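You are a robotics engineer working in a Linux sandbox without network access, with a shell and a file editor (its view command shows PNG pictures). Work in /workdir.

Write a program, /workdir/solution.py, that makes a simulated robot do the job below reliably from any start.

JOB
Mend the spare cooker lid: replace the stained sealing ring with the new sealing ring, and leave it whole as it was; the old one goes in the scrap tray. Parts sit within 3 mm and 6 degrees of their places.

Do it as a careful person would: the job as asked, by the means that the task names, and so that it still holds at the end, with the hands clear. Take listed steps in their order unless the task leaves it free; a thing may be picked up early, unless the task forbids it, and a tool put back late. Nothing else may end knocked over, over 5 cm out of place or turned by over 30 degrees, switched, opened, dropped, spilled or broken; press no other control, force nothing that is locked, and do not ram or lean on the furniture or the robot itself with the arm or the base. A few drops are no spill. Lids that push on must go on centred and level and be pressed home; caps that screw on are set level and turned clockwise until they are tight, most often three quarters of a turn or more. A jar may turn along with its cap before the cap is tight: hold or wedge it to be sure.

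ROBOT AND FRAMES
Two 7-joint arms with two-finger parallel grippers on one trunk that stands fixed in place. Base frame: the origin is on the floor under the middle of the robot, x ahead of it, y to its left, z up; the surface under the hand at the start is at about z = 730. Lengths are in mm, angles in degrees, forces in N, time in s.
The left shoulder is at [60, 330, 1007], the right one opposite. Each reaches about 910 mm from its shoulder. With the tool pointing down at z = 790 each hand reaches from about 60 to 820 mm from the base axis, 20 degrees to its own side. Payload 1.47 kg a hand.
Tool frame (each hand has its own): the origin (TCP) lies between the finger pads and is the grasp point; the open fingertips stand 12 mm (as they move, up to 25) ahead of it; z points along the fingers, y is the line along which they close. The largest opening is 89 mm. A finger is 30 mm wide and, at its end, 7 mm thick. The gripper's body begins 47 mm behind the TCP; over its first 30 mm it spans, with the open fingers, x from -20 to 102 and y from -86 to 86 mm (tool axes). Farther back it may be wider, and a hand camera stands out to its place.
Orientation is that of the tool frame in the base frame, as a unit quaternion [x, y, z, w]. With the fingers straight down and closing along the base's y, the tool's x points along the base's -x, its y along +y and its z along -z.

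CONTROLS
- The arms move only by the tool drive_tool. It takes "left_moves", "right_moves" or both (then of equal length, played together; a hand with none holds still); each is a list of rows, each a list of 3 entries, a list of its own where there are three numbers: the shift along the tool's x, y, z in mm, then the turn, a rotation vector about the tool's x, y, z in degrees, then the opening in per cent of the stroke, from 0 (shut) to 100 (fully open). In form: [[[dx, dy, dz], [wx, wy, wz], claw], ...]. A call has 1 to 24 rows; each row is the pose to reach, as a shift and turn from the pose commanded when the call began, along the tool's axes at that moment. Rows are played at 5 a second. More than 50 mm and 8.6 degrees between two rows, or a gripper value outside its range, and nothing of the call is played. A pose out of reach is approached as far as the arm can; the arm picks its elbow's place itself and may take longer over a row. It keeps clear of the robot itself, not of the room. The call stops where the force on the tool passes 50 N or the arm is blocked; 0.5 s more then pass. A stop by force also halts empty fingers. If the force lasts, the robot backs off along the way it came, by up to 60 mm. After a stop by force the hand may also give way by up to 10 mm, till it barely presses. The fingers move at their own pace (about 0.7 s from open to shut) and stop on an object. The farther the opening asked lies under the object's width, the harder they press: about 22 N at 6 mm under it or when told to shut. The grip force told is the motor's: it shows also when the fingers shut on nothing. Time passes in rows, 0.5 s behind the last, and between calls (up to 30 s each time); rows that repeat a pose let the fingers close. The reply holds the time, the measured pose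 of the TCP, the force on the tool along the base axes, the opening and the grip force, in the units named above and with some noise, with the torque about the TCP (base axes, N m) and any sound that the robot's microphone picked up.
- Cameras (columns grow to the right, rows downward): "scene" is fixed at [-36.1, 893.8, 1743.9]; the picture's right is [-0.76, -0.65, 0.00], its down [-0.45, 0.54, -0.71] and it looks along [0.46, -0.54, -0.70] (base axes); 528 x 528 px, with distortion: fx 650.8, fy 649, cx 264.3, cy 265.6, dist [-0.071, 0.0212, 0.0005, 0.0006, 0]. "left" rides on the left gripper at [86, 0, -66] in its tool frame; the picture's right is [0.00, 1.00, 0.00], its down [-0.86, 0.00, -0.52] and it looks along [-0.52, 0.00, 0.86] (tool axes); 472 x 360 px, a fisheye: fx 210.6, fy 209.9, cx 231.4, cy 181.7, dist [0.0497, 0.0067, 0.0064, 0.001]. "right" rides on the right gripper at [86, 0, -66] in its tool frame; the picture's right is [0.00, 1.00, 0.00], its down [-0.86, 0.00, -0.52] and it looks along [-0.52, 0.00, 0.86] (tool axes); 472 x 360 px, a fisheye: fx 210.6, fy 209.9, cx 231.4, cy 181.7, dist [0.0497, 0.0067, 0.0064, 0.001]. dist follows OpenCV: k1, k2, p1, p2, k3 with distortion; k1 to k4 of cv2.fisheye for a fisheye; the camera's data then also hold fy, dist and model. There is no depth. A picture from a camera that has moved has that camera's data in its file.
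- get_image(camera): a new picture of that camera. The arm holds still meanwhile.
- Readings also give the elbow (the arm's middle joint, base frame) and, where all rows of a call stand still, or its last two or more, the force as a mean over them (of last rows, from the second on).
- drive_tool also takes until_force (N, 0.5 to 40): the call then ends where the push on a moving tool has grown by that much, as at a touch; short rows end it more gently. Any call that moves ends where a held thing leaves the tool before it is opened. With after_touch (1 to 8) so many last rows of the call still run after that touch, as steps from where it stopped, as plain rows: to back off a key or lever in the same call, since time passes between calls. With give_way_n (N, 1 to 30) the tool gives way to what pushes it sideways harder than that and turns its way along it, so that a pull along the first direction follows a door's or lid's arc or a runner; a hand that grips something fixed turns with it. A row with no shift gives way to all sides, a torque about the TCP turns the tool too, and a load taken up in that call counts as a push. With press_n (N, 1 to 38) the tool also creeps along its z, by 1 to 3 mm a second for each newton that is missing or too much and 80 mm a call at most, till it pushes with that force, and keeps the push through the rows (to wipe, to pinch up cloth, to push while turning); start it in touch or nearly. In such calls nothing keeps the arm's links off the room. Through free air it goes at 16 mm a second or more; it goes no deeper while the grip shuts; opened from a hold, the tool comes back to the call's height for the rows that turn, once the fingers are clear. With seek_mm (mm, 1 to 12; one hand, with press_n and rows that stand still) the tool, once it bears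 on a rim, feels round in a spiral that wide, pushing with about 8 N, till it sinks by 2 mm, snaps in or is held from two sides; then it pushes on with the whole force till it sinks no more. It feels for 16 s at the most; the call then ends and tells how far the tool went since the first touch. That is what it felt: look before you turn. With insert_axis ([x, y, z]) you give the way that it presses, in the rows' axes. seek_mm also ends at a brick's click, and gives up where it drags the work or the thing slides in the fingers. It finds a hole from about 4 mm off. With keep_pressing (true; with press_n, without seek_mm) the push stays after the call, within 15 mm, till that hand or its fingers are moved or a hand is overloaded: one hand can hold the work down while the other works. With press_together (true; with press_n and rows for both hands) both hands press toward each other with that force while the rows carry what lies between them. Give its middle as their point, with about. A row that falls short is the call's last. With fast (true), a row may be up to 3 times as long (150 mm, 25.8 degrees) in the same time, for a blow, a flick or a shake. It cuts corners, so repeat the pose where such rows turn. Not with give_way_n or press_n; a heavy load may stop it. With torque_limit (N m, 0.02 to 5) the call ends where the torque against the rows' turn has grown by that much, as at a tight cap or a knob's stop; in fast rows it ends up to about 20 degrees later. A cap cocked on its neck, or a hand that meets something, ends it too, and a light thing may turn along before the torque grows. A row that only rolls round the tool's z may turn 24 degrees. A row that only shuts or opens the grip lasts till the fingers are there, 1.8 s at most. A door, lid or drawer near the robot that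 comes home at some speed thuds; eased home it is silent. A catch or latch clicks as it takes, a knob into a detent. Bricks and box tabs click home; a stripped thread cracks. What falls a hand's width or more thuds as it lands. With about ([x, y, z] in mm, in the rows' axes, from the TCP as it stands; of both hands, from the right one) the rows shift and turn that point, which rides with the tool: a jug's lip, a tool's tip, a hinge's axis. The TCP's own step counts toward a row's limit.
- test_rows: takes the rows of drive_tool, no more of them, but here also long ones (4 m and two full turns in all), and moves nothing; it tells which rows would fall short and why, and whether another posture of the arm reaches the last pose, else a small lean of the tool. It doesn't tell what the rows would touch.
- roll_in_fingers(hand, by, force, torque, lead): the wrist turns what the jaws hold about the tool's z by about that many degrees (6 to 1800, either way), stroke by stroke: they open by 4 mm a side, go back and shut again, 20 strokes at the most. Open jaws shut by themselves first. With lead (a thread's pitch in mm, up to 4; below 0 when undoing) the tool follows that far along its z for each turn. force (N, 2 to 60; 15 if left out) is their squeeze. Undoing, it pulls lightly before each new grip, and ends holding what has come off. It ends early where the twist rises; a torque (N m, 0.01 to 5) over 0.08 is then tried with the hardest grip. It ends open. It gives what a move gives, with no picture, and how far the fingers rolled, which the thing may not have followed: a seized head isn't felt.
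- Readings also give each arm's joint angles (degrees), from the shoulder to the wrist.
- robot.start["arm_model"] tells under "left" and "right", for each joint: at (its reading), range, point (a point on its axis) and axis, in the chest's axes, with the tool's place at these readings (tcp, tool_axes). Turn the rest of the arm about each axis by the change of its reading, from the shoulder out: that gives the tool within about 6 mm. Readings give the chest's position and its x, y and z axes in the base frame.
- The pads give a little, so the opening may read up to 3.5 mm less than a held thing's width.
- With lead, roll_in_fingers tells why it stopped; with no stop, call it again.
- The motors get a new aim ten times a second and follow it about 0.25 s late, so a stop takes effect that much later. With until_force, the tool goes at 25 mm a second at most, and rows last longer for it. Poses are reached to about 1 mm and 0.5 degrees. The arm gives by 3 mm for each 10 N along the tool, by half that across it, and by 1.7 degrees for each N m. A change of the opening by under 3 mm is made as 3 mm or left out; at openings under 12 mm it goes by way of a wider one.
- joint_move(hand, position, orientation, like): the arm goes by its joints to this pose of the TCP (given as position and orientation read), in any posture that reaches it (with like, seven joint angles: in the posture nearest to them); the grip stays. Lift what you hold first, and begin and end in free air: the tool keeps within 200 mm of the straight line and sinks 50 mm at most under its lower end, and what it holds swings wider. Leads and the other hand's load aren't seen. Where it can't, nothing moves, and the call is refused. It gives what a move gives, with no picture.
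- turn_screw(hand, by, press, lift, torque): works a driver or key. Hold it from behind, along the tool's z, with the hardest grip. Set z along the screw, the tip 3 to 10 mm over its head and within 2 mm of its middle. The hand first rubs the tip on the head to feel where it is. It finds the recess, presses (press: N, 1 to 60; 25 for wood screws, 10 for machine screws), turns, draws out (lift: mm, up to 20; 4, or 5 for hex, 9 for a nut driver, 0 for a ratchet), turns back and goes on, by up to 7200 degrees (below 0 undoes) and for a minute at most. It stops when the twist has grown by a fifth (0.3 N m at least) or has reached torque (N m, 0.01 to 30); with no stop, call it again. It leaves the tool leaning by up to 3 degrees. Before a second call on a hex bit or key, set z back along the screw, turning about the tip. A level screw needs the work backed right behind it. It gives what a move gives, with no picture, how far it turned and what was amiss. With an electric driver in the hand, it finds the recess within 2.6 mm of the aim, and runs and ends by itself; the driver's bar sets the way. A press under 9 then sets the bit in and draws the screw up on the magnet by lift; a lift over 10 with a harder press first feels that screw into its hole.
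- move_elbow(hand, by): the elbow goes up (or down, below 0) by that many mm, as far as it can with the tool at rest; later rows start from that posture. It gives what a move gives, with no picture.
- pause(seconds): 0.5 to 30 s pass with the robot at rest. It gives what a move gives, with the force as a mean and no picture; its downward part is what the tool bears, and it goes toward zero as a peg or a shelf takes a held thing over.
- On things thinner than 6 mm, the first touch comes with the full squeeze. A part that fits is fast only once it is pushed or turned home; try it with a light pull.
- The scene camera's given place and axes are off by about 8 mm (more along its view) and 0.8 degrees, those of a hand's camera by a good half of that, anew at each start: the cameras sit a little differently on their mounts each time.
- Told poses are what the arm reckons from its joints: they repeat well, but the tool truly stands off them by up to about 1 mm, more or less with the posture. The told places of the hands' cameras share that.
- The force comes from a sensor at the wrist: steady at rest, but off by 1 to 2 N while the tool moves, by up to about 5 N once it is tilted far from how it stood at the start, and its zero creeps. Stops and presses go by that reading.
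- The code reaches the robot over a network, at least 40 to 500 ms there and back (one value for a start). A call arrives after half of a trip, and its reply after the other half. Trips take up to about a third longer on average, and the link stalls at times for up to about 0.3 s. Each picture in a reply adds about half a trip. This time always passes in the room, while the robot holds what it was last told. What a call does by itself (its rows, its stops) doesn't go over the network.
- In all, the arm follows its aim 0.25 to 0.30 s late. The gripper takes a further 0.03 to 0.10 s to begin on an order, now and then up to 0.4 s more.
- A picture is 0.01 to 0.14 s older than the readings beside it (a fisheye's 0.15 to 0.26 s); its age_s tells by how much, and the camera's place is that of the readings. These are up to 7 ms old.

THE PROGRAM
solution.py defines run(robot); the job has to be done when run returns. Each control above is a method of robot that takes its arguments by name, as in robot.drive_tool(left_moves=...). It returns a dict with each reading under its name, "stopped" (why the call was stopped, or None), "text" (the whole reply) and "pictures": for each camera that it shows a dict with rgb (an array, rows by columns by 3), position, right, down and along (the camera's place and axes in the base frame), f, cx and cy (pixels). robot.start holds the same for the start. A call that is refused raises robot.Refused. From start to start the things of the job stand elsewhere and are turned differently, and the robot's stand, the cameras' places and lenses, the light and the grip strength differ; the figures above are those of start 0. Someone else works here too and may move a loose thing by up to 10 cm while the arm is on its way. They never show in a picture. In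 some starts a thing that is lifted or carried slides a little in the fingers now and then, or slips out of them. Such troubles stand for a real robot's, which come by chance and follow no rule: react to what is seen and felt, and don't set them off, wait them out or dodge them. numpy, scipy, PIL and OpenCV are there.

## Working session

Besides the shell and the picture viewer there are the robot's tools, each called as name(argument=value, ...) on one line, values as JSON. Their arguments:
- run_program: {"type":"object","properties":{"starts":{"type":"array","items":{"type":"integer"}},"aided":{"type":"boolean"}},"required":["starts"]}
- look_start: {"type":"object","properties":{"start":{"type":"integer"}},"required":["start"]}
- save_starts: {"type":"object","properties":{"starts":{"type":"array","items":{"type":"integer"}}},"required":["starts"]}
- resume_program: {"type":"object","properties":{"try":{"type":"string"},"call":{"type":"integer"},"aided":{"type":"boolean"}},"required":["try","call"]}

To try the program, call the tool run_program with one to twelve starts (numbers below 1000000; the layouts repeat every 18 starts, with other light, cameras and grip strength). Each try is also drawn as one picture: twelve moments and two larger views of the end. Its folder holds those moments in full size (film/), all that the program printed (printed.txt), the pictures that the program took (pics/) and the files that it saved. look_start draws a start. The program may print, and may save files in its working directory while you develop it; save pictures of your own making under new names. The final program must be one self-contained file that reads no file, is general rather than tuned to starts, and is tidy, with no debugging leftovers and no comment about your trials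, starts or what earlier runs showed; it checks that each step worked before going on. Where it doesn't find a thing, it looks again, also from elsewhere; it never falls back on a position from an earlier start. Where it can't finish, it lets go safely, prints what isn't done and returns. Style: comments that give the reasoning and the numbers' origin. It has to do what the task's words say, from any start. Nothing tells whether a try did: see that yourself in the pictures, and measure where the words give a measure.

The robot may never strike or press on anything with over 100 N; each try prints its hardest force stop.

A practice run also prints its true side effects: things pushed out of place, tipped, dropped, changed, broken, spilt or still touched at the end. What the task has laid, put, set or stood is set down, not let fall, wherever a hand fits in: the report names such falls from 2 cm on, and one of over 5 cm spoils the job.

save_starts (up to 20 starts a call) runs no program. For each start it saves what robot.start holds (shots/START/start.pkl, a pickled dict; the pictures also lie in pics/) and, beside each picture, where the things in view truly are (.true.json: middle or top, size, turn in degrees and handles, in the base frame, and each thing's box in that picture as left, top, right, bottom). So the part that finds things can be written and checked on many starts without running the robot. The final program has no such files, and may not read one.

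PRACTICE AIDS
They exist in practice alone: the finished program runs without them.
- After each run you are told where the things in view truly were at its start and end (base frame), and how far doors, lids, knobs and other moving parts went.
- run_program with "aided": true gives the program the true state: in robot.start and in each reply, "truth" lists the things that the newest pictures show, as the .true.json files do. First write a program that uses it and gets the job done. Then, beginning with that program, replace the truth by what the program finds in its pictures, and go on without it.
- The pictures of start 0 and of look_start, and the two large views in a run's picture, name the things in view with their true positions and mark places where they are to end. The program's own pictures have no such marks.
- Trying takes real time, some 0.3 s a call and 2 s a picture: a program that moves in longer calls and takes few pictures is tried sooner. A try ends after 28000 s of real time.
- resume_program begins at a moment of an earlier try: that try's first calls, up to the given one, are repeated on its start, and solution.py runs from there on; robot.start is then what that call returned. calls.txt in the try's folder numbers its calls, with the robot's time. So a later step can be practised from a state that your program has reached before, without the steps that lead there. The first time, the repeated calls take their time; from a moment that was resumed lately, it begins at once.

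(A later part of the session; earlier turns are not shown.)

```bash
cd /workdir && sed -n 1,330p src/d_job.py
```

```text
# ---------------------------------------------------------------------------------------------------------------
# Recognising a thing near a guessed place
# ---------------------------------------------------------------------------------------------------------------
# The share of an outline that must lie on edges: between what a right fit gets and what one 4 mm off gets.
SURE = {'lid': 0.6, 'tray': 0.55, 'old': 0.45, 'new': 0.5, 'plate': 0.6, 'black': 0.55, 'vent': 0.55, 'orange': 0.55}
FLAT = [5, 5, 0, 0, 0, 0]  # spread of a fit for a round thing that lies on a known level
FREE = [6, 6, 6, 5, 5, 0]  # and for one that may be tilted


def recognise_lid(bench, views, guess):
    """The rim gives its place; it is then turned to where the orange cap, or its red pin, shows."""
    T = fit(views, outline('lid'), pose(guess), [20, 20, 0, 0, 0, 0], 24)
    colour, z = ('orange', 88) if 'orange' in bench.seated else ('ruby', 84)
    marks = np.array([apply(spun(T, angle), [*FLOAT, z]) for angle in range(360)])
    score = sum(v.sample(cv2.GaussianBlur(v.like(colour) * v.clear, (0, 0), 2), v.project(marks)) for v in views)
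    T, sure = best_fit(views, bench.lid_outline(), [spun(T, score.argmax())], [5, 5, 5, 0, 0, 4], [6], 0.6)
    return levelled(T, bench.table), sure


def recognise_tray(bench, views, guess):
    starts = [spun(pose(guess), angle) for angle in range(0, 90, 15)]
    T, sure = best_fit(views, outline('tray'), starts, [20, 20, 3, 0, 0, 15], [24], 0.6)
    return levelled(T, bench.table), sure


def recognise_disc(name, views, guess):
    """A ring or the plate: level if that fits about as well, or else leaning on something."""
    shape = outline(name)
    T, sure = best_fit(views, shape, [pose(guess)], [20, 20, 3, 0, 0, 0], [6, 16], 0.6)
    if sure < 0.85:
        starts = [pose(guess)] + [pose(guess, turn(22 * way)) for way in circle(6)]
        leaning = best_fit(views, shape, starts, [25, 25, 25, 15, 15, 0], [24], 0.6)
        if leaning[1] > sure + 0.1 and (tilt(leaning[0]) > 2 or abs(leaning[0][2, 3] - guess[2]) > 9):
            T, sure = leaning
    if name == 'plate':
        T = best_spin(views, plate_holes, T, range(360))
    return T, sure


def restings(name, place):
    """Poses of a cap at a place: on an end, and on its side in eight directions."""
    r, h = CAPS[name]
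    return [pose(place)] + [pose(place + r * UP, turn(90 * way)) @ pose(-h / 2 * UP) for way in circle(16)[:8]]


def recognise_cap(name, views, guess):
    """A cap on a level, or else lodged askew on something; which end is the open one is left to be seen."""
    T, sure = best_fit(views, outline(name), restings(name, guess), [8, 8, 0, 0, 0, 12], [9], 0.6)
    if len(views) > 1 and sure < 0.8:
        starts = [raised(S, by) for S in restings(name, guess) for by in (0, -12)]
        askew = best_fit(views, outline(name), starts, [8, 8, 6, 15, 15, 15], [12], 0.6)
        if askew[1] > sure + 0.12:
            T, sure = askew
    return reversed_cap(name, T) if tilt(T) > 135 else T, sure


def recognise(bench, name, views, guess):
    """Pose of a thing that stands near a guessed place, and the share of its outline that the views bear out."""
    if name not in SEATS:
        return (recognise_lid if name == 'lid' else recognise_tray)(bench, views, guess)
    T, sure = (recognise_cap if name in CAPS else recognise_disc)(name, views, guess)
    if name in CAPS and bench.distance(middle(name, T)) < -1 and apart(T, bench.seat(name)) > 4:
        return T, 0.0  # inside another body: the plate's hub looks much like a cap
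    if tilt(T) < 0.01 and abs(T[2, 3] - bench.table) < 3:
        T = levelled(T, bench.table)
    return T, sure


def reversed_cap(name, T):
    return T @ pose(CAPS[name][1] * UP, turn([180, 0, 0]))


# ---------------------------------------------------------------------------------------------------------------
# Ways to move a part. Moves are: grips (tool poses in the part's frame), for each goal and grip the tool's pose
# at the goal, and for each goal and grip a cost.
# ---------------------------------------------------------------------------------------------------------------
def spins(T):
    """Goals at T in every turn about its axis, for a round part; keeping its turn is liked best."""
    return [(spun(T, angle), 0.4 * (angle != 0) + abs(angle) / 150) for angle in range(-170, 190, 10)]


def moves(name, goals):
    """Moves that take an upright part from above, to goals of (pose, cost).

    The fingertips' lowest corner stays 4 mm over a cap's underside, 3 mm over the plate's sheet, and 9.5 mm over
    a ring's underside, which is just above the wall that the ring sits around."""
    low = 4 if name in CAPS else 9.5 if name in RINGS else 6
    top, grips, costs = SOLIDS[name][-1][3], [], []
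    for lean in (0, 5, -5) if name in RINGS else (0, 4, 8, 12, 16, 22, -10, -20):
        tip = low + 15 * abs(math.sin(math.radians(lean)))
        for heading in range(0, 360, 10):
            axes = aimed(heading, lean)
            at = (tip + top) / 2 * UP - axes[:, 2] * (fingertip(WIDTH[name]) - (top - tip) / 2 / -axes[2, 2])
            for offset in (94, -94) if name in RINGS else (0,):
                grips.append(pose(at + offset * axes[:, 1], axes))
                costs.append(abs(lean) / (4 if name in RINGS else 10))
    grips = np.array(grips)
    return grips, np.array([T @ grips for T, _ in goals]), np.array([cost + np.array(costs) for _, cost in goals])


def tipping_stations(bench, arms, name):
    """Places and headings at which a hand that leans in can take a cap, and their costs."""
    parking = bench.parking_costs(name)[::8, ::8]
    spots, parking = GROUND[::8, ::8][np.isfinite(parking)] + bench.table * UP, parking[np.isfinite(parking)]
    stations = np.array([pose(spot, turn(heading * UP)) for spot in spots for heading in range(-80, 100, 20)])
    body = (stations @ [45, 0, 0, 1])[:, :3]  # the hand's body reaches 108 round this point, lower than the lid is
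    room = np.minimum(np.linalg.norm((body - bench.loose['lid'][:3, 3])[:, :2], axis=1) - 120,
                      lookup(bench.headroom, body))
    strain = np.min([arm.strain(stations @ pose(60 * UP, aimed(0, -10))) for arm in arms], 0)
    costs = np.repeat(parking, 9) + 6 * ramp(room, 130, 95) + strain
    best = np.argsort(costs)[:300]
    return stations[best], costs[best]


def tipping_moves(bench, arms, name):
    """Moves that tip a fallen cap a quarter turn toward upright.

    Between leaning in by 10 and out by 55, the hand turns it by 65 degrees. That is past the 32 to 58 at which
    these caps topple, so it settles on its next face. Where no such grip fits, it is first laid at a station,
    with its top pointing along the station's heading."""
    T, (r, h) = bench.loose[name], CAPS[name]
    lying, toward = tilt(T) < 135, azimuth(T[:3, 2])
    stations, station_costs = tipping_stations(bench, arms, name)
    grips, ends, costs = [], [], []
    for heading in (toward, toward + 180) if lying else range(0, 360, 20):
        backward = lying and heading != toward
        for lean in (-10, 4, 12, 20):
            axes, tips = aimed(heading, lean), lean < 0 and not backward
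            ahead = (r if lying else h / 2) - 2 - 15 * abs(math.sin(math.radians(lean)))  # 2 mm over its bed
            grip = inv(T) @ pose(middle(name, T) - axes[:, 2] * (fingertip(2 * r) - ahead), axes)
            end = pose(axes=aimed(180 * backward, 55 if tips else lean))
            lowest = min(apply(end, hand_points(2 * r))[:, 2].min() - 1.5,
                         apply(end @ inv(grip), lumps(name)[0])[:, 2].min())
            end[:3, 3] = -middle(name, end @ inv(grip)) * [1, 1, 0] - lowest * UP
            grips.append(grip)
            ends.append(stations @ end)
            costs.append(station_costs + 8 * (not tips))
    return np.array(grips), np.stack(ends, 1), np.stack(costs, 1)


# ---------------------------------------------------------------------------------------------------------------
# The job
# ---------------------------------------------------------------------------------------------------------------
class Job:
    def __init__(self, robot):
        self.bench, self.arms = Bench(), [Arm(robot, 'left'), Arm(robot, 'right')]
        self.arm = None      # the arm at work; the other one rests
        self.held = None     # name of the part in its hand
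        self.hold = None     # and the part's pose in the tool's frame
        self.lost = {}       # name: last known pose, of the things that have to be searched for
        self.tops = {}       # cap: the arm that felt its top while it was still clicked on, and the height

    # --- Moving about ---------------------------------------------------------------------------------------------
    def use(self, arm):
        if self.arm not in (None, arm):
            self.retire()
        self.arm = arm

    def retire(self):
        self.travel(self.arm.rest, STROKE)
        self.arm.unwind()
        self.arm = None

    def arm_for(self, point):
        """The nearer arm; the one at work if it is nearly as near."""
        return min(self.arms, key=lambda a: np.linalg.norm(point[:2] - a.shoulder[:2]) - 30 * (a is self.arm))

    def travel(self, goal, opening=None):
        """Up, across and down, no higher than it takes, as height costs reach.

        A long way passes 25 over all that is known, and so over any flat part that was moved meanwhile."""
        arm = self.arm
        points = [hand_points(arm.width), hand_points(arm.width if opening is None else opening)]
        if self.held:
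            points.append(apply(self.hold, np.vstack(lumps(self.held))))
        margin = 25 if np.linalg.norm((goal - arm.aim)[:2, 3]) > 70 else 8
        for height in min(arm.aim[2, 3], goal[2, 3]) + np.arange(0, 240, 6):
            start, end = (raised(T, max(0, height - T[2, 3])) for T in (arm.aim, goal))
            start, end = (arm.reachable(T, T[:3, 3], 634) for T in (start, end))
            path = np.array([start] + arm.line(start, end, 12))
            if self.bench.distance(apply(path, np.vstack(points)), but=[self.held]).min() > margin:
                break
        if opening is not None:
            if height > arm.aim[2, 3] and opening > arm.opening:
                arm.go(start, step=40)  # the fingers open only once they are clear
            arm.opening = opening
        self.carry(start, end, goal, step=20 if self.held else 40)

    def carry(self, *goals, step):
        try:
            self.arm.go(*goals, step=step)
        finally:
            self.check_held()

    def check_held(self):
        if self.held and abs(self.arm.width - WIDTH[self.held]) > 5.5:  # the pads give by up to 3.5 mm
            name, self.held = self.held, None
            self.lost[name] = self.arm.tool @ self.hold
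            self.arm.jaws(WIDTH[name] + 9)  # a cap that was squeezed up behind the pads must not ride along
            raise Mishap('it is not in the hand')

    def peek(self, point, height, twist=0):
        """A picture of a point from about that high over it."""
        arm, bench, point = self.arm, self.bench, np.array(point, float)
        inward = bench.loose.get('lid', pose([600, 0, 0]))[:2, 3] - [100, 0]
        for _ in range(40):
            heading = arm.bearing(pose(point)) + twist
            # The camera looks back by 31 degrees, and the fingers fill the picture's lower part.
            T = pose(point + turn(heading * UP) @ [0.3 * height - 86, 0, height - 66], aimed(heading))
            T = arm.reachable(T, point, 612)
            hand = apply(T, hand_points(STROKE))
            if bench.distance(hand).min() < 25:
                height += 10
            elif lookup(bench.headroom, hand).min() < 20 or arm.strain(T) > 0.1 + (arm.twist(T) / 90) ** 2 + 0.7:
                point[:2] += 10 * unit(inward - point[:2])  # the lens is wide enough to look from aside
            else:
                break
        self.travel(T, STROKE)
        return arm.look()

    # --- Finding things -------------------------------------------------------------------------------------------
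    def unhidden(self, view, name):
        """The view without the part in the hand and the things that stand as high as the named one, or higher."""
        bench = self.bench
        level = bench.table + 5 if name == 'lid' else bench.loose[name][2, 3] - 2
        hiding = {other: T for other, T in bench.loose.items()
                  if other != name and T[2, 3] + 8 * (other == 'lid') > level}
        if self.held:
            hiding[self.held] = view.tool @ self.hold
        return view.without(hiding)

    def confirm(self, name, view):
        """Refit a thing near where it is thought to be, and return the fit. What isn't there is forgotten."""
        name = 'lid' if name in self.bench.seated else name
        before = self.bench.loose[name]
        shape = self.bench.lid_outline() if name == 'lid' else whole_plate if name == 'plate' else outline(name)
        level = tilt(before) < 0.01
        # The tool's told height is off by a millimetre or two with the posture; a big thing's size shows that.
        spread = FLAT[:5] if name in CAPS else [5, 5, 1, 0, 0] if level else FREE[:5]
        spread.append(3 * (name in ('lid', 'tray', 'plate') or 45 < tilt(before) < 135))
        T, sure = best_fit([self.unhidden(view, name)], shape, [before], spread, (4, 12))
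        if sure < SURE[name] or (level and abs(T[2, 3] - before[2, 3]) > 5):
            self.forget(name)
            raise Mishap(f'the {TITLES[name]} is not where it was')
        self.bench.loose[name] = levelled(T, before[2, 3]) if level else T
        return T

    def forget(self, name):
        """Have a thing searched for; till then it is still avoided where it was."""
        for each in (name, 'lid') if name in self.bench.seated else (name,):
            self.lost[each] = self.bench.things()[each]

    def candidates(self, name, view):
        """What may be the thing in one view from afar, the likeliest first: its share, its pose and its level."""
        found = [(*recognise(self.bench, name, [view], guess)[::-1], guess[2])
                 for guess in self.bench.guesses(name, view)]
        return sorted((each for each in found if each[0] > 0.3), key=lambda each: -each[0])

    def examine(self, name, T, level):
        """Look at a candidate closely from three sides. True if it is the thing, which is then known."""
        bench, point = self.bench, middle(name, T)
        self.use(self.arm_for(point))
        twists = (0,) if name == 'lid' else (-75, 0, 75)  # views agree only once the lid has calibrated them
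        views = [self.peek(point, 130 if name in CAPS else 250, twist) for twist in twists]
        T, sure = recognise(bench, name, views, np.array([*point[:2], level]))
        if sure < SURE[name]:
            return False
        if name in SEATS and apart(T, bench.seat(name)) < 3 and tilt(T) < 3:
            bench.seated.add(name)
            return True
        bench.loose[name] = T
        if name in CAPS:
            bench.loose[name] = self.right_way_round(name, T, views)
        return True

    def right_way_round(self, name, T, views):
        """A cap's pose, or that with its ends swapped.

        From above, the bore shows as a spot a quarter as bright as the face. Of a cap on its side, neither end
        shows well: its top is taken to point as it last did, or else away. If not, it will end upside down."""
        if tilt(T) < 45:
            wrong = hollowness(views, name, reversed_cap(name, T)) > 0.4
        else:
            wrong = T[:3, 2] @ (self.lost.get(name, pose())[:3, 2] + [0.3, 0, 0]) < 0
        return reversed_cap(name, T) if wrong else T

    def search(self, name):
        """Look for a thing: first where it was last seen, then all over the table."""
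        if name != 'lid':
            self.bench.remove(name)
        places = [np.array([x, y, self.bench.table]) for x in (620, 400) for y in (110, -110, 330, -330)]
        if name in self.lost:
            last = np.array([*self.lost[name][:2, 3], self.bench.table])
            places = [last] + sorted(places, key=lambda place: np.linalg.norm(place - last))
        for place in places:
            self.use(self.arm_for(place))
            for _, T, level in self.candidates(name, self.peek(place, 300))[:2]:
                if self.examine(name, T, level):
                    self.lost.pop(name, None)
                    return
        raise GiveUp(f'the {TITLES[name]} is nowhere to be seen')

    def find(self, *names):
        for name in names:
            if name in self.lost or name not in self.bench.things():
                self.search(name)

    def inspect_lid(self):
        """A look at the lid from straight above, by the arm at work."""
        view = self.peek(apply(self.bench.loose['lid'], [0, 0, 77]), 165)
        self.confirm('lid', view)
        return view

    # --- Getting ready --------------------------------------------------------------------------------------------
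    def survey(self):
        """Find the lid, measure both cameras' mounts on it, and map the table."""
        bench, first = self.bench, [arm.first_view for arm in self.arms]
        for name in ('new', 'tray', 'lid'):
            seen = [each for view in first for each in self.candidates(name, view)]
            if seen:
                sure, T, _ = max(seen, key=lambda each: each[0])
                if sure >= SURE[name]:
                    bench.loose[name] = levelled(T, bench.table)
                else:
                    self.lost[name] = T
        for arm in self.arms:
            arm.unwind()
        self.arm = None
```

```bash
cd /workdir && sed -n 330,700p src/d_job.py
```

```text
        self.arm = None
        self.find('lid')
        main = self.arm_for(bench.loose['lid'][:3, 3])
        views = {arm: self.calibrate(arm) for arm in sorted(self.arms, key=lambda arm: arm is main)}
        # Level views can't tell a higher lid from a lower camera; one touch of the retaining cap settles that.
        bench.table = self.feel_top('black') - SEATS['black'][2] - CAPS['black'][1]
        bench.loose = {name: levelled(T, bench.table) for name, T in bench.loose.items()}
        for arm in views:
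            self.remount(arm, views[arm], 4)
            arm.first_view.camera = arm.first_view.tool @ arm.mount
        views = first + [view for arm in views for view in views[arm]]
        for names in ((), ('new', 'tray')):  # the map keeps a search off the walls, and is better for what it finds
            self.find(*names)
            bench.chart(views)

    def calibrate(self, arm):
        """Pictures of the lid: turning the hand shows the camera's place, rising its slant, going aside its turn."""
        self.use(arm)
        views, across = [], turn(arm.bearing(self.bench.loose['lid']) * UP) @ [0, 1, 0]
        for twist, height, aside in ((0, 220, 0), (90, 160, 0), (0, 145, 80), (0, 145, -80), (-90, 160, 0)):
            views.append(self.peek(apply(self.bench.loose['lid'], [0, 0, 77]) + aside * across, height, twist))
            sure = self.remount(arm, views, 16)
        if sure < SURE['lid']:
            self.forget('lid')
            raise Mishap('the pictures of the lid disagree')
        return views

    def remount(self, arm, views, reach):
        shape = joined(self.bench.lid_outline(), lambda eye: [hoop(94.2, 77, 120, 'metal')])
        for view in views:
            view.camera = view.tool @ arm.mount
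        lid = fit(views, shape, self.bench.loose['lid'], [8, 8, 0, 0, 0, 4], reach, remount=True)
        self.bench.loose['lid'], arm.mount = lid, inv(views[0].tool) @ views[0].camera
        return share(views, shape, lid)

    def feel_top(self, name, force=0):
        """Height of a seated cap's top, felt with the shut fingertips, after they have pressed it with force."""
        arm, top = self.arm, apply(self.bench.seat(name), [0, 0, CAPS[name][1]])
        for lean in (0, 4, 8, 12, 16, 22):
            axes, tip = aimed(arm.bearing(pose(top)), lean), [-13 if lean else 0, 0, fingertip(0)]  # its lowest edge
            T = pose(top - axes @ tip, axes)
            if arm.stretch(raised(T, 20)) < 620:
                break
        self.travel(raised(T, 14), 0)
        arm.go(raised(T, 6), step=4)
        if not arm.feel(raised(T, -10), 2, 1):
            self.forget(name)
            raise Mishap(f'the {TITLES[name]} is not there to be felt')
        if force:
            arm.push(force)
            return self.feel_top(name)
        return apply(arm.tool, tip)[2]

    # --- Taking and setting down ----------------------------------------------------------------------------------
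    def cramp(self, tools, opening, name):
        """Cost of the open hand's nearness to other things. What it stands over counts only if it is touched."""
        points = apply(tools, hand_points(opening))
        gap, beside = (self.bench.distance(points + lift * UP, but=[name]).min(-1) for lift in (0, 6))
        tall = lookup(self.bench.headroom, points).min(-1)
        return np.where(gap > 0.3, 5 * ramp(beside, 7, 1) + 4 * ramp(tall, 20, 0), np.inf)

    def plan(self, name, grips, ends, costs):
        """Of the moves, the one that suits both its ends best: its arm, grip, opening and goal."""
        sources, openings = self.bench.things()[name] @ grips, WIDTH[name] + np.array([14, 7])
        cramps = np.array([self.cramp(sources, opening, name) for opening in openings]) + [[0], [1.5]]
        costs = np.array([costs + cramps.min(0) + arm.strain(pose(30 * UP) @ sources)
                          + arm.strain(pose(30 * UP) @ ends) + 0.7 * (arm is not self.arm) for arm in self.arms])
        least, best = np.inf, None
        for index in np.argsort(costs, axis=None)[:600]:
            a, e, g = np.unravel_index(index, costs.shape)
            if costs[a, e, g] >= least:
                break
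            cost = costs[a, e, g] + self.cramp(ends[e, g], WIDTH[name] + 9, name)
            if cost < least:
                least, best = cost, (self.arms[a], grips[g], openings[cramps[:, g].argmin()], ends[e, g] @ inv(grips[g]))
        if best is None:
            raise GiveUp(f'no hand fits around the {TITLES[name]}')
        return best

    def take(self, name, options):
        """Grip a part for one of the moves and lift it clear. Returns the goal that the grip was chosen for."""
        bench = self.bench
        for _ in range(5):  # a part that has shifted gets a new plan and another look
            arm, grip, opening, goal = self.plan(name, *options)
            self.use(arm)
            planned = bench.things()[name]
            self.travel(backed(planned @ grip, 32 if name in CAPS else 45), opening)
            self.confirm(name, arm.look())
            T, seated = bench.things()[name], name in bench.seated
            if apart(T, planned) < 4:
                break
        else:
            raise Mishap('it does not lie still')
        arm.go(backed(T @ grip, 22), step=12)
        arm.feel(T @ grip, 4, 3)
        arrived = apart(arm.tool, T @ grip) < 3
        if arrived:
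            arm.jaws(0)
        if not arrived or abs(arm.width - WIDTH[name]) > 5.5:
            self.forget(name)
            self.withdraw(opening)
            raise Mishap('the fingers did not get hold of it')
        self.held, self.hold = name, inv(arm.tool) @ T
        if name in CAPS:
            self.hold[1, 3] = 0  # the jaws centre it
            if seated:
                self.unclick()
        bench.remove(name)
        if seated and name in RINGS:
            # Lifted by one side, it jams where its far side rubs on the lid's wall, which leaves it 2 mm all round.
            inward = unit((T - arm.aim)[:3, 3] * [1, 1, 0])
            self.carry(*(pose(a * inward + b * UP) @ arm.aim for a, b in ((1, 1), (1.5, 8), (5, 11), (5, 16))), step=2)
        else:
            self.carry(raised(arm.aim, PIN[name] + 6 if seated else 12), step=4)
        if not seated and tilt(T) < 45 and not self.remeasure(arm.look()):
            self.lost[name] = T  # there is no telling how it hangs, so it goes back where it lay
            arm.feel(raised(arm.aim, -16), 2, 1.5)
            self.release()
            raise Mishap('it is not in the hand as planned')
        return goal

    def unclick(self):
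        """Draw a cap off its catch, which lets go at about 5 N; a harder pull would lift the lid."""
        arm, start, rest = self.arm, self.arm.tool, self.arm.force[2]
        arm.play(arm.line(start, raised(start, 6), 1) + [raised(start, 6)])
        if rest - arm.force[2] > 4:
            arm.go(start, step=2)
            self.release()
            raise Mishap('it did not come off')

    def withdraw(self, opening):
        self.arm.jaws(opening)
        self.arm.go(backed(self.arm.aim, 14), step=5)
        self.arm.go(backed(self.arm.aim, 20))

    def release(self):
        name, self.held = self.held, None
        self.withdraw(WIDTH[name] + 9)

    def remeasure(self, view):
        """Refit the part in the hand, where it may have slid. False if the picture doesn't bear out its pose."""
        name, views = self.held, [view.in_tool()]
        if name in CAPS:
            T, sure = best_fit(views, outline(name), [self.hold], [4, 0.2, 0, 0, 0, 0], (3, 9))
            # Seen from this one side, a slide along the fingers looks like one across them.
            if apart(T, self.hold) > 1.8 or sure < 0.45:
                return False
        else:
            pads = pose([0, 0, 22])  # it swivels between them
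            starts = [pads @ pose(axes=turn(swivel)) @ inv(pads) @ self.hold
                      for swivel in ([0, 0, 0], *(12 * np.eye(3)), *(-12 * np.eye(3)))]
            T, sure = best_fit(views, outline(name), starts, FREE, (4, 16))
            if name == 'plate':
                T = best_spin(views, plate_holes, T, sorted(range(-30, 31), key=abs))
                T, sure = best_fit(views, whole_plate, [T], [1] * 6, [3])
            if sure < SURE[name]:
                return False
        self.hold = T
        return True

    def tool_for(self, goal):
        """The tool's pose that brings the held part to the goal."""
        return goal @ inv(self.hold)

    def set_down(self, goal, holder=None):
        """Lower the held part till it stands, let go, and see that it lies there."""
        name, arm, bench = self.held, self.arm, self.bench
        self.travel(raised(self.tool_for(goal), 34 if holder else 16))
        if name not in CAPS:
            view = arm.look()
            self.remeasure(view)
            if holder:
                before = bench.loose[holder]
                self.confirm(holder, view)
                goal = bench.loose[holder] @ inv(before) @ goal
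            self.carry(raised(self.tool_for(goal), 24 if holder else 12), step=8)
        touched = arm.feel(raised(self.tool_for(goal), -12), 2, 1.5)
        self.check_held()
        if not touched or arm.tool[2, 3] - self.tool_for(goal)[2, 3] > 9:
            self.carry(raised(arm.aim, 20), step=8)
            raise Mishap('it did not come to stand on the level')
        T = arm.tool @ self.hold
        self.release()
        if tilt(goal) < 1:
            bench.loose[name] = levelled(T, goal[2, 3])
            self.confirm(name, arm.look())
        else:  # a tipped cap has yet to be seen where it settles
            self.lost[name] = T

    def parking(self, name):
        """Goals on the table; while the plate is still on the lid, the best place is kept for it."""
        bench, arm = self.bench, self.arm if self.held else self.arm_for(self.bench.loose['lid'][:3, 3])
        kept = [(bench.free_spot('plate', arm), 94)] if name != 'plate' and 'plate' in bench.seated else []
        return spins(bench.free_spot(name, arm, kept if 'old' in bench.seated else ()))

    def put_aside(self):
        """Set the part in the hand on the table, so that it can be taken anew."""
        T, goals = self.arm.aim @ self.hold, self.parking(self.held)
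        if self.held in CAPS and tilt(T) > 20:  # a fallen cap goes down as it hangs
            drop = apply(T, lumps(self.held)[0])[:, 2].min() - T[2, 3]
            goals = [(raised(S, -drop) @ pose(axes=T[:3, :3]), 0) for S, _ in goals]
        tools = np.array([self.tool_for(S) for S, _ in goals])
        costs = self.arm.strain(tools) + [cost for _, cost in goals]
        costs += np.minimum(self.cramp(tools, WIDTH[self.held] + 9, self.held), 20)
        self.set_down(goals[costs.argmin()][0])

    # --- The steps ------------------------------------------------------------------------------------------------
    def lay_out(self, name):
        """See that a part lies level on the table, the right way up."""
        for _ in range(8):
            self.find(name)
            T = self.bench.things()[name]
            if tilt(T) < 1 and T[2, 3] < self.bench.table + 1:
                return
            fallen = name in CAPS and tilt(T) > 45
            options = tipping_moves(self.bench, self.arms, name) if fallen else moves(name, self.parking(name))
            self.set_down(self.take(name, options))
        raise GiveUp(f'the {TITLES[name]} could not be set upright')

    def take_off(self, name):
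        if name in CAPS and name not in self.tops:
            self.use(self.arm_for(self.bench.loose['lid'][:3, 3]))
            self.tops[name] = self.arm, self.feel_top(name)
        self.lay_out(name)

    def scrap(self, name):
        self.find('tray')
        self.set_down(self.take(name, moves(name, spins(raised(self.bench.loose['tray'], 4)))), holder='tray')

    def put_on(self, name):
        if name not in self.bench.seated:
            self.lay_out(name)
            self.fit_on(name)
        if not (self.is_clicked(name) if name in CAPS else self.is_seated(name)):
            self.lay_out(name)
            raise Mishap('it was not home')

    def fit_on(self, name):
        """Bring a part over its seat, look at both in one picture, and feel it down."""
        bench = self.bench
        if name not in CAPS:  # a big part hides the lid once it is held over it
            self.use(self.plan(name, *self.seating(name))[0])
            self.inspect_lid()
        place = inv(bench.loose['lid']) @ self.take(name, self.seating(name))
        arm = self.arm
        hover = raised(self.tool_for(bench.loose['lid'] @ place), PIN[name] + (10 if name == 'plate' else 20))
        self.travel(hover @ pose([-16 * (name in CAPS), 0, 0]))  # a cap stands back, or it would hide its pin
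        view = arm.look()
        if not self.remeasure(view):
            raise Mishap('it has slid in the hand')
        lid = bench.loose['lid'] if name == 'plate' else self.confirm('lid', view)
        if name in PIN_MARKS:  # the pin itself tells its place better than the lid's middle and turn do
            near, sure = best_fit([self.unhidden(view, 'lid')], PIN_MARKS[name], [lid], [1.2, 1.2, 0, 0, 0, 0], [3])
            lid = near if sure > 0.6 else lid
        home = self.tool_for(levelled(lid, bench.table) @ place)
        self.carry(raised(home, PIN[name] + 8), raised(home, PIN[name] + 4), step=6)
        arm.feel(raised(home, -5), 2, 1.2)
        # A bore rubs on its pin with a few newtons; what bears more than that stands beside it.
        for attempt in () if name in RINGS else (lambda: arm.push(6), arm.seek):
            if arm.tool[2, 3] - home[2, 3] > 4:
                attempt()
        self.check_held()
        if arm.tool[2, 3] - home[2, 3] > 4:
            self.carry(raised(arm.aim, home[2, 3] + PIN[name] + 18 - arm.aim[2, 3]), step=4)
            raise Mishap('it did not go down on its seat')
        if name in CAPS:
            arm.push(16)  # the catches take at 10 to 14 N; at about 20 a cap slides in the pads
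        bench.seated.add(name)
        self.release()

    def seating(self, name):
        seat = self.bench.seat(name)
        return moves(name, [(seat, 0)] if name == 'plate' else spins(seat))

    def is_clicked(self, name):
        """A cap is home when it stands as low as it first did; one that rests on its catch is over 1 mm higher."""
        arm, top = self.tops[name]
        self.use(arm)
        return any(abs(self.feel_top(name, force) - top + 0.4) < 1 for force in (0, 18, 26))

    def is_seated(self, name):
        """A ring or plate that hangs on something looks larger on that side, and so off the lid's middle."""
        self.use(self.arm or self.arm_for(self.bench.loose['lid'][:3, 3]))
        view, seat = self.inspect_lid(), self.bench.seat(name)
        shape = ring_top(name) if name in RINGS else lambda eye: [hoop(94.2, 3, 120, 'metal')]
        T, sure = best_fit([view], shape, [seat], FLAT, [4])
        if sure < SURE[name] or apart(T, seat) > 2.8:  # the task allows 3
            self.forget(name)
            self.find('lid', name)
        return name in self.bench.seated

    def finish(self, name):
        self.use(self.arm_for(self.bench.loose[name][:3, 3]))
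        self.inspect_lid()
        self.retire()

    def persist(self, step, name=None):
        """Do a step; after a mishap, free the hand, find what is missing and begin it anew."""
        title = TITLES.get(name, 'survey')
        for _ in range(8):
            try:
                if self.held:
                    self.put_aside()
                if name is None:
                    return step()
                self.find('lid', name)
                return step(name)
            except Mishap as mishap:
                print(f'{title}: {mishap}; trying again')
        raise GiveUp(f'the {title} kept going wrong')

    def leave(self):
        """Let go of what is held, on the table, and take the hand away."""
        for action in (self.put_aside, self.retire) if self.held else (self.retire,) if self.arm else ():
            try:
                action()
            except (Mishap, GiveUp) as trouble:
                print('While leaving off:', trouble)


def run(robot):
    job = Job(robot)
    steps = [('find the lid', job.survey, None)]
    steps += [(f'take off the {TITLES[name]}', job.take_off, name) for name in ('orange', 'vent', 'black', 'plate')]
    steps += [('scrap the stained ring', job.scrap, 'old')]
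    steps += [(f'put on the {TITLES[name]}', job.put_on, name) for name in ('new', 'plate', 'black', 'vent', 'orange')]
    steps += [('look the lid over', job.finish, 'lid')]
    for index, (_, step, name) in enumerate(steps):
        try:
            job.persist(step, name)
        except GiveUp as reason:
            job.leave()
            print(f'Stopped, as {reason}. Not done:', ', '.join(words for words, _, _ in steps[index:]))
            return
    print('The lid has its new ring and is whole again; the stained ring is in the scrap tray.')
```

```bash
cd /workdir && ls dev && cat dev/build.sh dev/bd.sh dev/sum.sh dev/l.sh dev/sub.py dev/tail.py dev/caps.py dev/ds.py dev/t20.py
```

```text
aided.py
aided2.py
base.py
bd.sh
build.sh
caps.py
chart.py
col.py
drop.py
ds.py
e0.npy
geo.py
l.sh
lg.sh
m1.py
m2.py
m3.py
mont.py
mounts.pkl
src_v1
src_v2
sub.py
sum.sh
t1.py
t10.py
t11.py
t12.py
t13.py
t14.py
t15.py
t16.py
t17.py
t18.py
t19.py
t2.py
t20.py
t3.py
t4.py
t5.py
t6.py
t7.py
t8.py
t9.py
tail.py
#!/bin/bash
cd /workdir
cat src/*.py > solution.py
for f in "$@"; do cat dev/$f.py >> solution.py; done
python3 -c "import ast;ast.parse(open('solution.py').read())" && wc -l solution.py
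#!/bin/bash
# bd.sh "('a','b')" prob max
cd /workdir; dev/build.sh tail drop; sed -i "s/__PARTS__/$1/; s/__P__/$2/; s/__MAX__/$3/" solution.py
#!/bin/bash
# notable lines of runs
for r in "$@"; do echo "== $r"; grep -n -E '^>>|^   !|False|proud=-?(0.[4-9]|[1-9])|reach|thud|seek|elbow|blocked|leant|left the tool' runs/$r/log.txt | grep -v 'The lid has' | sed -E 's/ +/ /g' | cut -c1-${W:-170} | head -${N:-14}; done
#!/bin/bash
# l.sh RUN from to : log lines between two call numbers
awk -v a=$2 -v b=$3 '$1 ~ /^[0-9]+$/ {n=$1} n>=a && n<=b' runs/$1/log.txt | sed -E 's/ +/ /g; s/j7=[-0-9]* ey=[-0-9]* //; s/ \((left|right) hand\)//; s/ [0-9]+s / /' | grep -v -E '^[0-9]+ . (jaws<release|release)' | cut -c1-${4:-170}
def sub(path,a,b):
    s=open(path).read(); assert s.count(a)==1,(path,a,s.count(a)); open(path,'w').write(s.replace(a,b))
A,B,C,D,T='src/a_vision.py','src/b_arm.py','src/c_bench.py','src/d_job.py','dev/tail.py'


# ======================= development harness (not part of the final program) =======================
import pickle as _pk, sys as _sys, time as _tm
_SH={'new sealing ring':'new','liner plate':'plate','liner retaining cap':'black','vent shield':'vent','float valve cap':'orange','stained sealing ring':'old','spare cooker lid':'lid','scrap':'tray'}
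_T={}; _N=[0]; _J=[None]; _HOOK=[]
def _say(*a): print(*a,file=open('log.txt','a'))
def _upd(g):
    ch=[]
    for t in g.get('truth',[]):
        if t['name'] in _SH:
            k=_SH[t['name']]; v=(list(t.get('centre',t.get('top'))),t['yaw'],t.get('tilt',0))
            if _T.get(k)!=v: ch.append(f"{k}:{','.join(str(int(x)) for x in v[0])}/{int(v[1])}/{v[2]}")
            _T[k]=v
    return ' '.join(ch)
def _who():
    f=_sys._getframe(2); n=[]
    while f:
        if f.f_code.co_name not in ('call','_call','_look','play','go','persist','lay_out','find','<genexpr>','run','_run','<module>','<listcomp>','<dictcomp>','carry','w') and 'self' in f.f_locals and isinstance(f.f_locals['self'],(Job,Arm)): n.append(f.f_code.co_name)
        f=f.f_back
    return n
def _f(a,d=1): return ','.join(f'{x:.{d}f}' for x in np.ravel(a))
_oc=Arm.call
def _call(s,control,**kw):
    r=_oc(s,control,**kw); _N[0]+=1; l=s.reading
    extra=[x for x in l['text'].split('\n') if not x.startswith(('left_','right_','chest','clock','left joints','right joints','stopped'))]
    j=l[s.side+'_joint angles']
    _say(f"{_N[0]} {l['clock']:.0f}s {s.side[0]} {'<'.join(_who()[:2])} p={_f(s.tool[:3,3])} f={_f(s.force)} w={s.width} t={tilt(s.tool@pose(axes=FLIP)):.0f} j7={j[6]:.0f} ey={l[s.side+'_elbow'][1]:.0f} {(r or '').split(';')[0].replace('the force on the tool changed by as much as was asked','TOUCH').replace('stopped in ','')} {' '.join(extra)} {_upd(l)}"+(f' J={j}' if control=='joint_move' else ''))
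    return r
Arm.call=_call
def _look(s):
    g=s.robot.get_image(camera=s.side); _N[0]+=1; w=_who(); J=_J[0]
    _say(_N[0],'pic','<'.join(w[:3]),_upd(g),g.get('text','') if 'heard' in g.get('text','') else '')
    _pk.dump(dict(pictures=g['pictures'],truth=dict(_T),p=s.tool[:3,3],R=s.tool[:3,:3],w=s.width,side=s.side,mount=s.mount,things=J.bench.things(),held=J.held,hold=J.hold,seated=set(J.bench.seated),table=J.bench.table),open(f"{_N[0]:03d}_{'_'.join(w[:2])}.pkl",'wb'))
    return View(g['pictures'][s.side],s.tool,s.mount,s.width)
Arm.look=_look
_BOT={'lid':57,'orange':8,'vent':9.7,'black':10,'plate':10,'new':8,'old':8,'tray':4}
def _err(k,T):
    if k not in _T: return _f(T[:3,3])
    return f"err={_f(apply(T,[0,0,_BOT[k]])-_T[k][0])} dyaw={wrap(math.degrees(math.atan2(T[1,0],T[0,0]))-90-_T[k][1]):.1f} tilt={tilt(T):.1f}/{_T[k][2]}"
_osh=share; _Q=[0]
def share(*a,**k):
    _Q[0]=_osh(*a,**k); return _Q[0]
def _wrap(cls,name,after):
    o=getattr(cls,name)
    def w(s,*a,**k):
        try: r=o(s,*a,**k)
        except Mishap as e: _say('   !',name,a[:1] if a and isinstance(a[0],str) else '',e,f'q={_Q[0]:.2f}'); raise
        after(s,r,*a); return r
    setattr(cls,name,w)
def _c(s,r,k,*a): k='lid' if k in s.bench.seated else k; _say('   confirm',k,f'q={_Q[0]:.2f}',_err(k,r))
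_wrap(Job,'confirm',_c)
_wrap(Job,'remeasure',lambda s,r,*a:_say('   hold',s.held,r,f'q={_Q[0]:.2f}',_f(s.hold[:3,3]),_err(s.held,s.arm.tool@s.hold)))
_wrap(Job,'remount',lambda s,r,arm,*a:_say('   mount',f'q={r:.2f}',_f(arm.mount[:3,3]),_err('lid',s.bench.loose['lid'])))
_orec=recognise
def recognise(b,k,views,g):
    r=_orec(b,k,views,g)
    if r[1]>.3 or len(views)>1: _say('   recognise',k,len(views),f'q={r[1]:.2f}',_err(k,r[0]))
    return r
_ohol=hollowness
def hollowness(*a): r=_ohol(*a); _say(f'   hollow {r:.2f}'); return r
_obf=best_fit
def best_fit(*a):
    r=_obf(*a)
    if a[1] in PIN_MARKS.values(): _say(f'   pin q={r[1]:.2f}',_f(r[0][:3,3]-a[2][0][:3,3]))
    _Q[0]=r[1]; _Q[1:]=[r[0]]; return r
_wrap(Job,'is_seated',lambda s,r,k:_say('   seated',k,r,f'q={_Q[0]:.2f}',_f(_Q[1][:3,3]-s.bench.seat(k)[:3,3])))
_wrap(Job,'feel_top',lambda s,r,k,*a:_say('   top',k,f'{r:.2f}',f'proud={r-s.tops[k][1]:.2f}' if k in s.tops else ''))
_wrap(Job,'plan',lambda s,r,k,*a:_say('   plan',k,r[0].side,f'twist={r[0].twist(s.bench.things()[k]@r[1]):.0f}>{r[0].twist(r[3]@r[1]):.0f} lean={tilt(r[1]@pose(axes=FLIP)):.0f} open={r[2]} to={_f(r[3][:3,3],0)}'))
_wrap(Bench,'chart',lambda s,r,*a:_pk.dump((s.room,s.headroom,s.things()),open('chart.bin','wb')))
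_oi=Job.__init__
def _init(s,robot): _J[0]=s; _upd(robot.start); _oi(s,robot)
Job.__init__=_init
_print=print
def print(*a,**k):
    _print(*a,**k)
    if 'file' not in k: _say('>>',*a)

# ---- drop caps on the lid again and again; pictures for the search, and recovery seeded by the truth
import random as _rnd, zlib as _z
def run(robot):
    job=Job(robot); R=_rnd.Random(_z.crc32(robot.start['pictures']['left']['rgb'].tobytes())); b=job.bench
    job.persist(job.survey)
    def lidviews(name):
        job.use(job.arm_for(b.loose['lid'][:3,3]))
        return [job.peek(apply(b.loose['lid'],[0,0,77]),165,t) for t in (0,)]
    def seeded(s,name):
        b.remove(name); lidviews(name)
        c,_,t=_T[name]; onlid=c[2]>b.table+50
        _say('>> SEED',name,_T[name])
        if not s.examine(name,pose(np.array(c)-[0,0,9]),b.table+77*onlid):
            _say('>> NOT RECOGNISED'); raise GiveUp('no')
        s.lost.pop(name,None)
    _os=Job.search
    Job.search=lambda s,name: seeded(s,name) if name in CAPS and name in _FRESH and not _FRESH.clear() else _os(s,name)
    _FRESH=set()
    for name in ('orange','vent','black'):
        job.persist(job.take_off,name)
        for i in range({'orange':2,'vent':4,'black':2}[name]):
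            try:
                job.take(name,job.seating(name)); a=R.uniform(0,6.28); r=R.uniform(35,100)
                G=b.loose['lid']@pose([r*math.cos(a),r*math.sin(a),R.uniform(125,140)])
                Tt=pose(G[:3,3]+30*UP,aimed(job.arm.bearing(G)+R.uniform(-40,40),R.choice((4,10,30,45))))
                job.travel(Tt); job.arm.jaws(WIDTH[name]+10); job.arm.jaws(0); _FRESH.add(name); job.check_held()
            except Mishap as e: _say('>> DROPPED',name,e)
            try: job.persist(job.lay_out,name)
            except GiveUp as e: print('gave up',name,e); return
import sys,glob,pickle,os,time; sys.path[:0]=['src','dev']
import numpy as np, cv2
from mont import mont
np.set_printoptions(precision=2,suppress=True,linewidth=200)
for _f in sorted(glob.glob('src/*.py')): exec(compile(open(_f).read(),_f,'exec'))
RUNS=sorted(glob.glob('runs/010_*'))
NOM=pose([86,0,-66],np.array([[0,1,0],[-.8558,0,-.5173],[-.5173,0,.8558]]).T)
def raw(f): return pickle.load(open(f,'rb'))
def load(f,mounts=None):
    d=raw(f); m=d.get('mount',NOM) if mounts is None else mounts[d['side']]
    v=View(list(d['pictures'].values())[0],pose(d['p'],d['R']),m,d['w']); v.truth=d['truth']; v.side=d['side']; v.f=f; v.d=d; return v
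BOT={'lid':57,'orange':8,'vent':9.7,'black':10,'plate':10,'new':8,'old':8,'tray':4}
def true(v,k):
    c,y,t=v.truth[k]; return pose(np.array(c)-[0,0,BOT[k]],turn([0,0,y+90]))
def diff(A,B): return np.r_[A[:3,3]-B[:3,3],rotvec(A[:3,:3]@B[:3,:3].T)]
def draw(v,items,k=2,crop=None,mask=False):
    im=cv2.resize(v.lens['rgb'],None,fx=k,fy=k,interpolation=cv2.INTER_CUBIC)
    if mask:
        cs,_=cv2.findContours(cv2.resize(v.clear,None,fx=k,fy=k,interpolation=cv2.INTER_NEAREST).astype(np.uint8),cv2.RETR_LIST,cv2.CHAIN_APPROX_NONE); cv2.drawContours(im,cs,-1,(255,0,255),1)
    for shape,T in items:
        for o in shape(apply(inv(T),v.eye)):
            for u in v.project(apply(T,o[0])): 
                if np.abs(u).max()<1000: cv2.circle(im,tuple(int(x) for x in ((u+.5)*k-.5)*16),12,(0,255,0),-1,cv2.LINE_AA,4)
    if crop is not None:
        u=(v.project(np.array(crop[0],float))*k).astype(int); h=int(crop[1]*k); im=cv2.copyMakeBorder(im,h,h,h,h,0); u=np.clip(u,0,[int(472*k-1),int(360*k-1)]); im=im[u[1]:u[1]+2*h,u[0]:u[0]+2*h]
    return im
exec(open('dev/ds.py').read())
for run in sorted(glob.glob(sys.argv[1])):
    L=open(run+'/log.txt').read().split('\n')
    for i,l in enumerate(L):
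        if 'SEED' not in l: continue
        k=l.split()[2]; n=int(L[i-1].split()[0]); fs=[f for f in sorted(glob.glob(run+'/*.pkl')) if int(f.split('/')[-1][:3])>=n][:4]
        vs=[load(f) for f in fs]; v=vs[0]; c=np.array(v.truth[k][0],float)
        b=Bench(); b.table=v.d['table']; b.seated=v.d['seated']; b.loose={a:T for a,T in v.d['things'].items() if a not in b.seated}
        lvl=b.table+77*(c[2]>780); t=time.process_time()
        T,q=recognise(b,k,vs[1:],np.array([*c[:2]+2,lvl])); e=middle(k,T)-c
        out=f'{run[9:]} {k} tilt{v.truth[k][2]} 3v q={q:.2f} e={e.round(1)} t={tilt(T):.0f}'
        if c[2]>780:
            t=time.process_time(); lid=b.loose['lid']
            grid=[apply(lid,[x,y,77]) for x in range(-108,109,9) for y in range(-108,109,9) if math.hypot(x,y)<112]
            sh=outline(k); sc=[]
            for g in grid:
                for S in restings(k,g):
                    if b.distance(middle(k,S))<0: sc.append(0); continue
                    f=edges([v],sh,S,float(sys.argv[2]))[0]; sc.append(f[3].sum()/max(len(f[3]),30))
            sc=np.array(sc).reshape(len(grid),9); order=np.argsort(-sc.max(1)); t1=time.process_time()-t
            d=np.linalg.norm(np.array(grid)[order,:2]-c[:2],axis=1); rank=int(np.argmax(d<8))
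            res=sorted([(*recognise(b,k,[v],grid[j])[::-1],) for j in order[:30]],key=lambda r:-r[0])
            good=[r[0] for r in res if np.linalg.norm(middle(k,r[1])[:2]-c[:2])<7]; bad=[r[0] for r in res if np.linalg.norm(middle(k,r[1])[:2]-c[:2])>=7]
            out+=f' | rank {rank} good {max(good,default=0):.2f} bad {max(bad,default=0):.2f} {t1:.0f}+{time.process_time()-t-t1:.0f}s'
        print(out,flush=True)
```

```bash
cd /workdir && grep -n -E 'blocked|plan|>>|   !' runs/022_start0/log.txt | sed -E 's/ +/ /g' | cut -c1-200 | head -50; ls runs | tail -12
```

```text
54: plan orange left twist=-0>-5 lean=0 open=30 to=430,155,730
72: plan orange left twist=-5>-0 lean=0 open=30 to=640,0,808
86:>> DROPPED orange it is not in the hand
89:>> SEED orange ([687.0, 46.0, 815.0], -143.0, 90)
97: plan orange left twist=-30>-74 lean=78 open=30 to=399,152,738
121: plan orange right twist=25>26 lean=80 open=30 to=399,157,739
137:99 197s r travel<retire p=377.7,-38.9,947.2 f=0.0,-1.1,0.6 w=88.3 t=36 j7=21 ey=-490 row 9 (right hand): the arm was blocked (forearm on something outside) the right forearm leant on something, up
138:>> float valve cap: stopped in row 9 (right hand): the arm was blocked (forearm on something outside); the commanded pose is now the measured one; trying again
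139:100 199s r travel<retire p=375.3,-47.1,957.4 f=0.0,-1.2,0.8 w=88.3 t=35 j7=17 ey=-492 row 3 (right hand): the arm was blocked (forearm on something outside) the right forearm leant on something, u
140:>> float valve cap: stopped in row 3 (right hand): the arm was blocked (forearm on something outside); the commanded pose is now the measured one; trying again
141:101 201s r travel<retire p=374.2,-55.3,964.5 f=-0.2,-0.9,0.7 w=88.3 t=33 j7=13 ey=-490 row 3 (right hand): the arm was blocked (forearm on something outside) the right forearm leant on something, 
142:>> float valve cap: stopped in row 3 (right hand): the arm was blocked (forearm on something outside); the commanded pose is now the measured one; trying again
143:102 203s r travel<retire p=374.5,-65.8,974.8 f=0.4,-1.6,0.5 w=88.3 t=32 j7=10 ey=-490 row 3 (right hand): the arm was blocked (forearm on something outside) the right forearm leant on something, u
144:>> float valve cap: stopped in row 3 (right hand): the arm was blocked (forearm on something outside); the commanded pose is now the measured one; trying again
145:103 206s r travel<retire p=373.5,-77.5,985.9 f=0.0,-0.7,0.9 w=88.3 t=31 j7=6 ey=-488 row 4 (right hand): the arm was blocked (forearm on something outside) the right forearm leant on something, up
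146:>> float valve cap: stopped in row 4 (right hand): the arm was blocked (forearm on something outside); the commanded pose is now the measured one; trying again
147:104 207s r travel<retire p=372.6,-92.2,1000.0 f=-0.2,-1.0,0.3 w=88.3 t=29 j7=8 ey=-498 row 4 (right hand): the arm was blocked (forearm on something outside) the right forearm leant on something, 
148:>> float valve cap: stopped in row 4 (right hand): the arm was blocked (forearm on something outside); the commanded pose is now the measured one; trying again
149:105 211s r travel<retire p=369.0,-102.5,1013.0 f=-0.3,-0.7,0.8 w=88.3 t=26 j7=5 ey=-489 row 4 (right hand): the arm was blocked (forearm on something outside) the right forearm leant on something,
150:>> float valve cap: stopped in row 4 (right hand): the arm was blocked (forearm on something outside); the commanded pose is now the measured one; trying again
151:106 212s r travel<retire p=367.6,-123.6,1033.4 f=-0.3,-0.9,0.6 w=88.3 t=24 j7=6 ey=-498 row 4 (right hand): the arm was blocked (forearm on something outside) the right forearm leant on something,
152:>> float valve cap: stopped in row 4 (right hand): the arm was blocked (forearm on something outside); the commanded pose is now the measured one; trying again
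153:>> gave up orange the float valve cap kept going wrong
021_start0
021_start1
021_start10
021_start11
021_start2
021_start4
022_start0
022_start12
022_start13
022_start2
022_start4
022_start7
```

```bash
cd /workdir && for r in runs/022_* runs/021_*; do echo $r; awk '/ ey=/{ if (match($0,/ey=[-0-9]+/)) {e=substr($0,RSTART+3,RLENGTH-3); e=(e<0?-e:e); if (e>420) print}}' $r/log.txt | sed -E 's/ +/ /g' | cut -c1-130 | head -8; done
```

```text
runs/022_start0
99 197s r travel<retire p=377.7,-38.9,947.2 f=0.0,-1.1,0.6 w=88.3 t=36 j7=21 ey=-490 row 9 (right hand): the arm was blocked (fore
100 199s r travel<retire p=375.3,-47.1,957.4 f=0.0,-1.2,0.8 w=88.3 t=35 j7=17 ey=-492 row 3 (right hand): the arm was blocked (for
101 201s r travel<retire p=374.2,-55.3,964.5 f=-0.2,-0.9,0.7 w=88.3 t=33 j7=13 ey=-490 row 3 (right hand): the arm was blocked (fo
102 203s r travel<retire p=374.5,-65.8,974.8 f=0.4,-1.6,0.5 w=88.3 t=32 j7=10 ey=-490 row 3 (right hand): the arm was blocked (for
103 206s r travel<retire p=373.5,-77.5,985.9 f=0.0,-0.7,0.9 w=88.3 t=31 j7=6 ey=-488 row 4 (right hand): the arm was blocked (fore
104 207s r travel<retire p=372.6,-92.2,1000.0 f=-0.2,-1.0,0.3 w=88.3 t=29 j7=8 ey=-498 row 4 (right hand): the arm was blocked (fo
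105 211s r travel<retire p=369.0,-102.5,1013.0 f=-0.3,-0.7,0.8 w=88.3 t=26 j7=5 ey=-489 row 4 (right hand): the arm was blocked (f
106 212s r travel<retire p=367.6,-123.6,1033.4 f=-0.3,-0.9,0.6 w=88.3 t=24 j7=6 ey=-498 row 4 (right hand): the arm was blocked (f
runs/022_start12
337 603s r travel<retire p=352.0,-328.7,1217.8 f=0.6,0.7,-0.5 w=88.8 t=0 j7=3 ey=-425 
runs/022_start13
runs/022_start2
runs/022_start4
325 615s l travel<set_down p=352.6,-146.9,775.0 f=-3.2,2.5,-0.5 w=25.6 t=55 j7=30 ey=85 black:360,-161,767/6/21
326 619s l feel<set_down p=353.2,-147.4,755.6 f=-3.3,2.3,0.2 w=25.6 t=55 j7=30 ey=75 row 15 (left hand): TOUCH black:360,-161,747/
327 620s l jaws<withdraw p=353.2,-147.4,755.6 f=-3.2,2.5,-0.4 w=35.3 t=55 j7=30 ey=75 black:360,-161,740/5/0
328 622s l withdraw<release p=347.4,-137.4,763.6 f=-3.2,2.4,-0.5 w=35.3 t=55 j7=29 ey=80 
329 623s l withdraw<release p=338.5,-123.1,775.1 f=-3.4,2.7,-0.2 w=35.3 t=55 j7=28 ey=88 
330 624s l travel<retire p=338.3,-123.0,786.5 f=-3.4,2.7,-0.5 w=35.3 t=55 j7=27 ey=96 
runs/022_start7
111 240s r travel<retire p=350.8,-328.5,1218.7 f=0.0,0.0,-0.1 w=88.8 t=0 j7=24 ey=-516 
135 295s r travel<retire p=346.5,-330.4,1215.7 f=0.0,0.2,0.1 w=88.8 t=0 j7=16 ey=-490 
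197 426s l travel<retire p=350.4,329.7,1217.8 f=0.4,-0.3,0.2 w=88.8 t=0 j7=2 ey=421 
211 460s r travel<retire p=350.4,-332.9,1214.4 f=0.1,0.3,0.0 w=88.8 t=0 j7=4 ey=-436 
runs/021_start0
runs/021_start1
runs/021_start10
191 382s r travel<retire p=348.5,-330.5,1215.4 f=-0.2,1.0,-0.4 w=88.9 t=0 j7=8 ey=-452 
runs/021_start11
189 350s l travel<set_down p=614.3,195.0,837.6 f=-0.4,0.0,0.7 w=24.1 t=52 j7=-63 ey=456 black:629,189,824/78/118
190 352s l travel<set_down p=624.2,205.5,773.5 f=-0.3,0.1,0.5 w=24.1 t=55 j7=-64 ey=475 black:640,200,761/80/115
191 355s l feel<set_down p=624.2,205.5,758.4 f=0.0,0.3,1.1 w=24.1 t=55 j7=-63 ey=475 row 12 (left hand): TOUCH black:640,200,746/8
192 356s l jaws<withdraw p=624.1,205.6,758.4 f=-0.1,0.2,0.5 w=35.3 t=55 j7=-63 ey=475 black:628,209,743/73/90
193 357s l withdraw<release p=613.4,209.8,766.3 f=0.0,0.2,0.5 w=35.3 t=55 j7=-63 ey=480 
194 358s l withdraw<release p=597.9,215.1,778.0 f=-0.3,0.3,0.4 w=35.3 t=55 j7=-62 ey=486 
runs/021_start2
227 435s l travel<set_down p=425.5,-68.2,784.8 f=-0.1,-0.4,0.7 w=13.6 t=55 j7=80 ey=43 orange:439,-79,773/11/115
232 444s l withdraw<release p=405.1,-49.8,775.9 f=-0.3,-0.3,0.6 w=24.4 t=56 j7=78 ey=45 
233 445s l travel<retire p=404.6,-50.3,781.8 f=-0.7,-0.3,0.6 w=24.4 t=56 j7=78 ey=47 
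283 556s l travel<retire p=350.2,330.1,1216.8 f=0.0,0.3,-0.2 w=88.9 t=0 j7=8 ey=456 
332 661s l travel<retire p=349.1,328.9,1218.0 f=0.0,0.0,-0.1 w=88.4 t=0 j7=9 ey=455 
382 768s l travel<retire p=348.8,327.9,1218.8 f=0.2,0.2,0.1 w=88.9 t=0 j7=9 ey=456 
runs/021_start4
```

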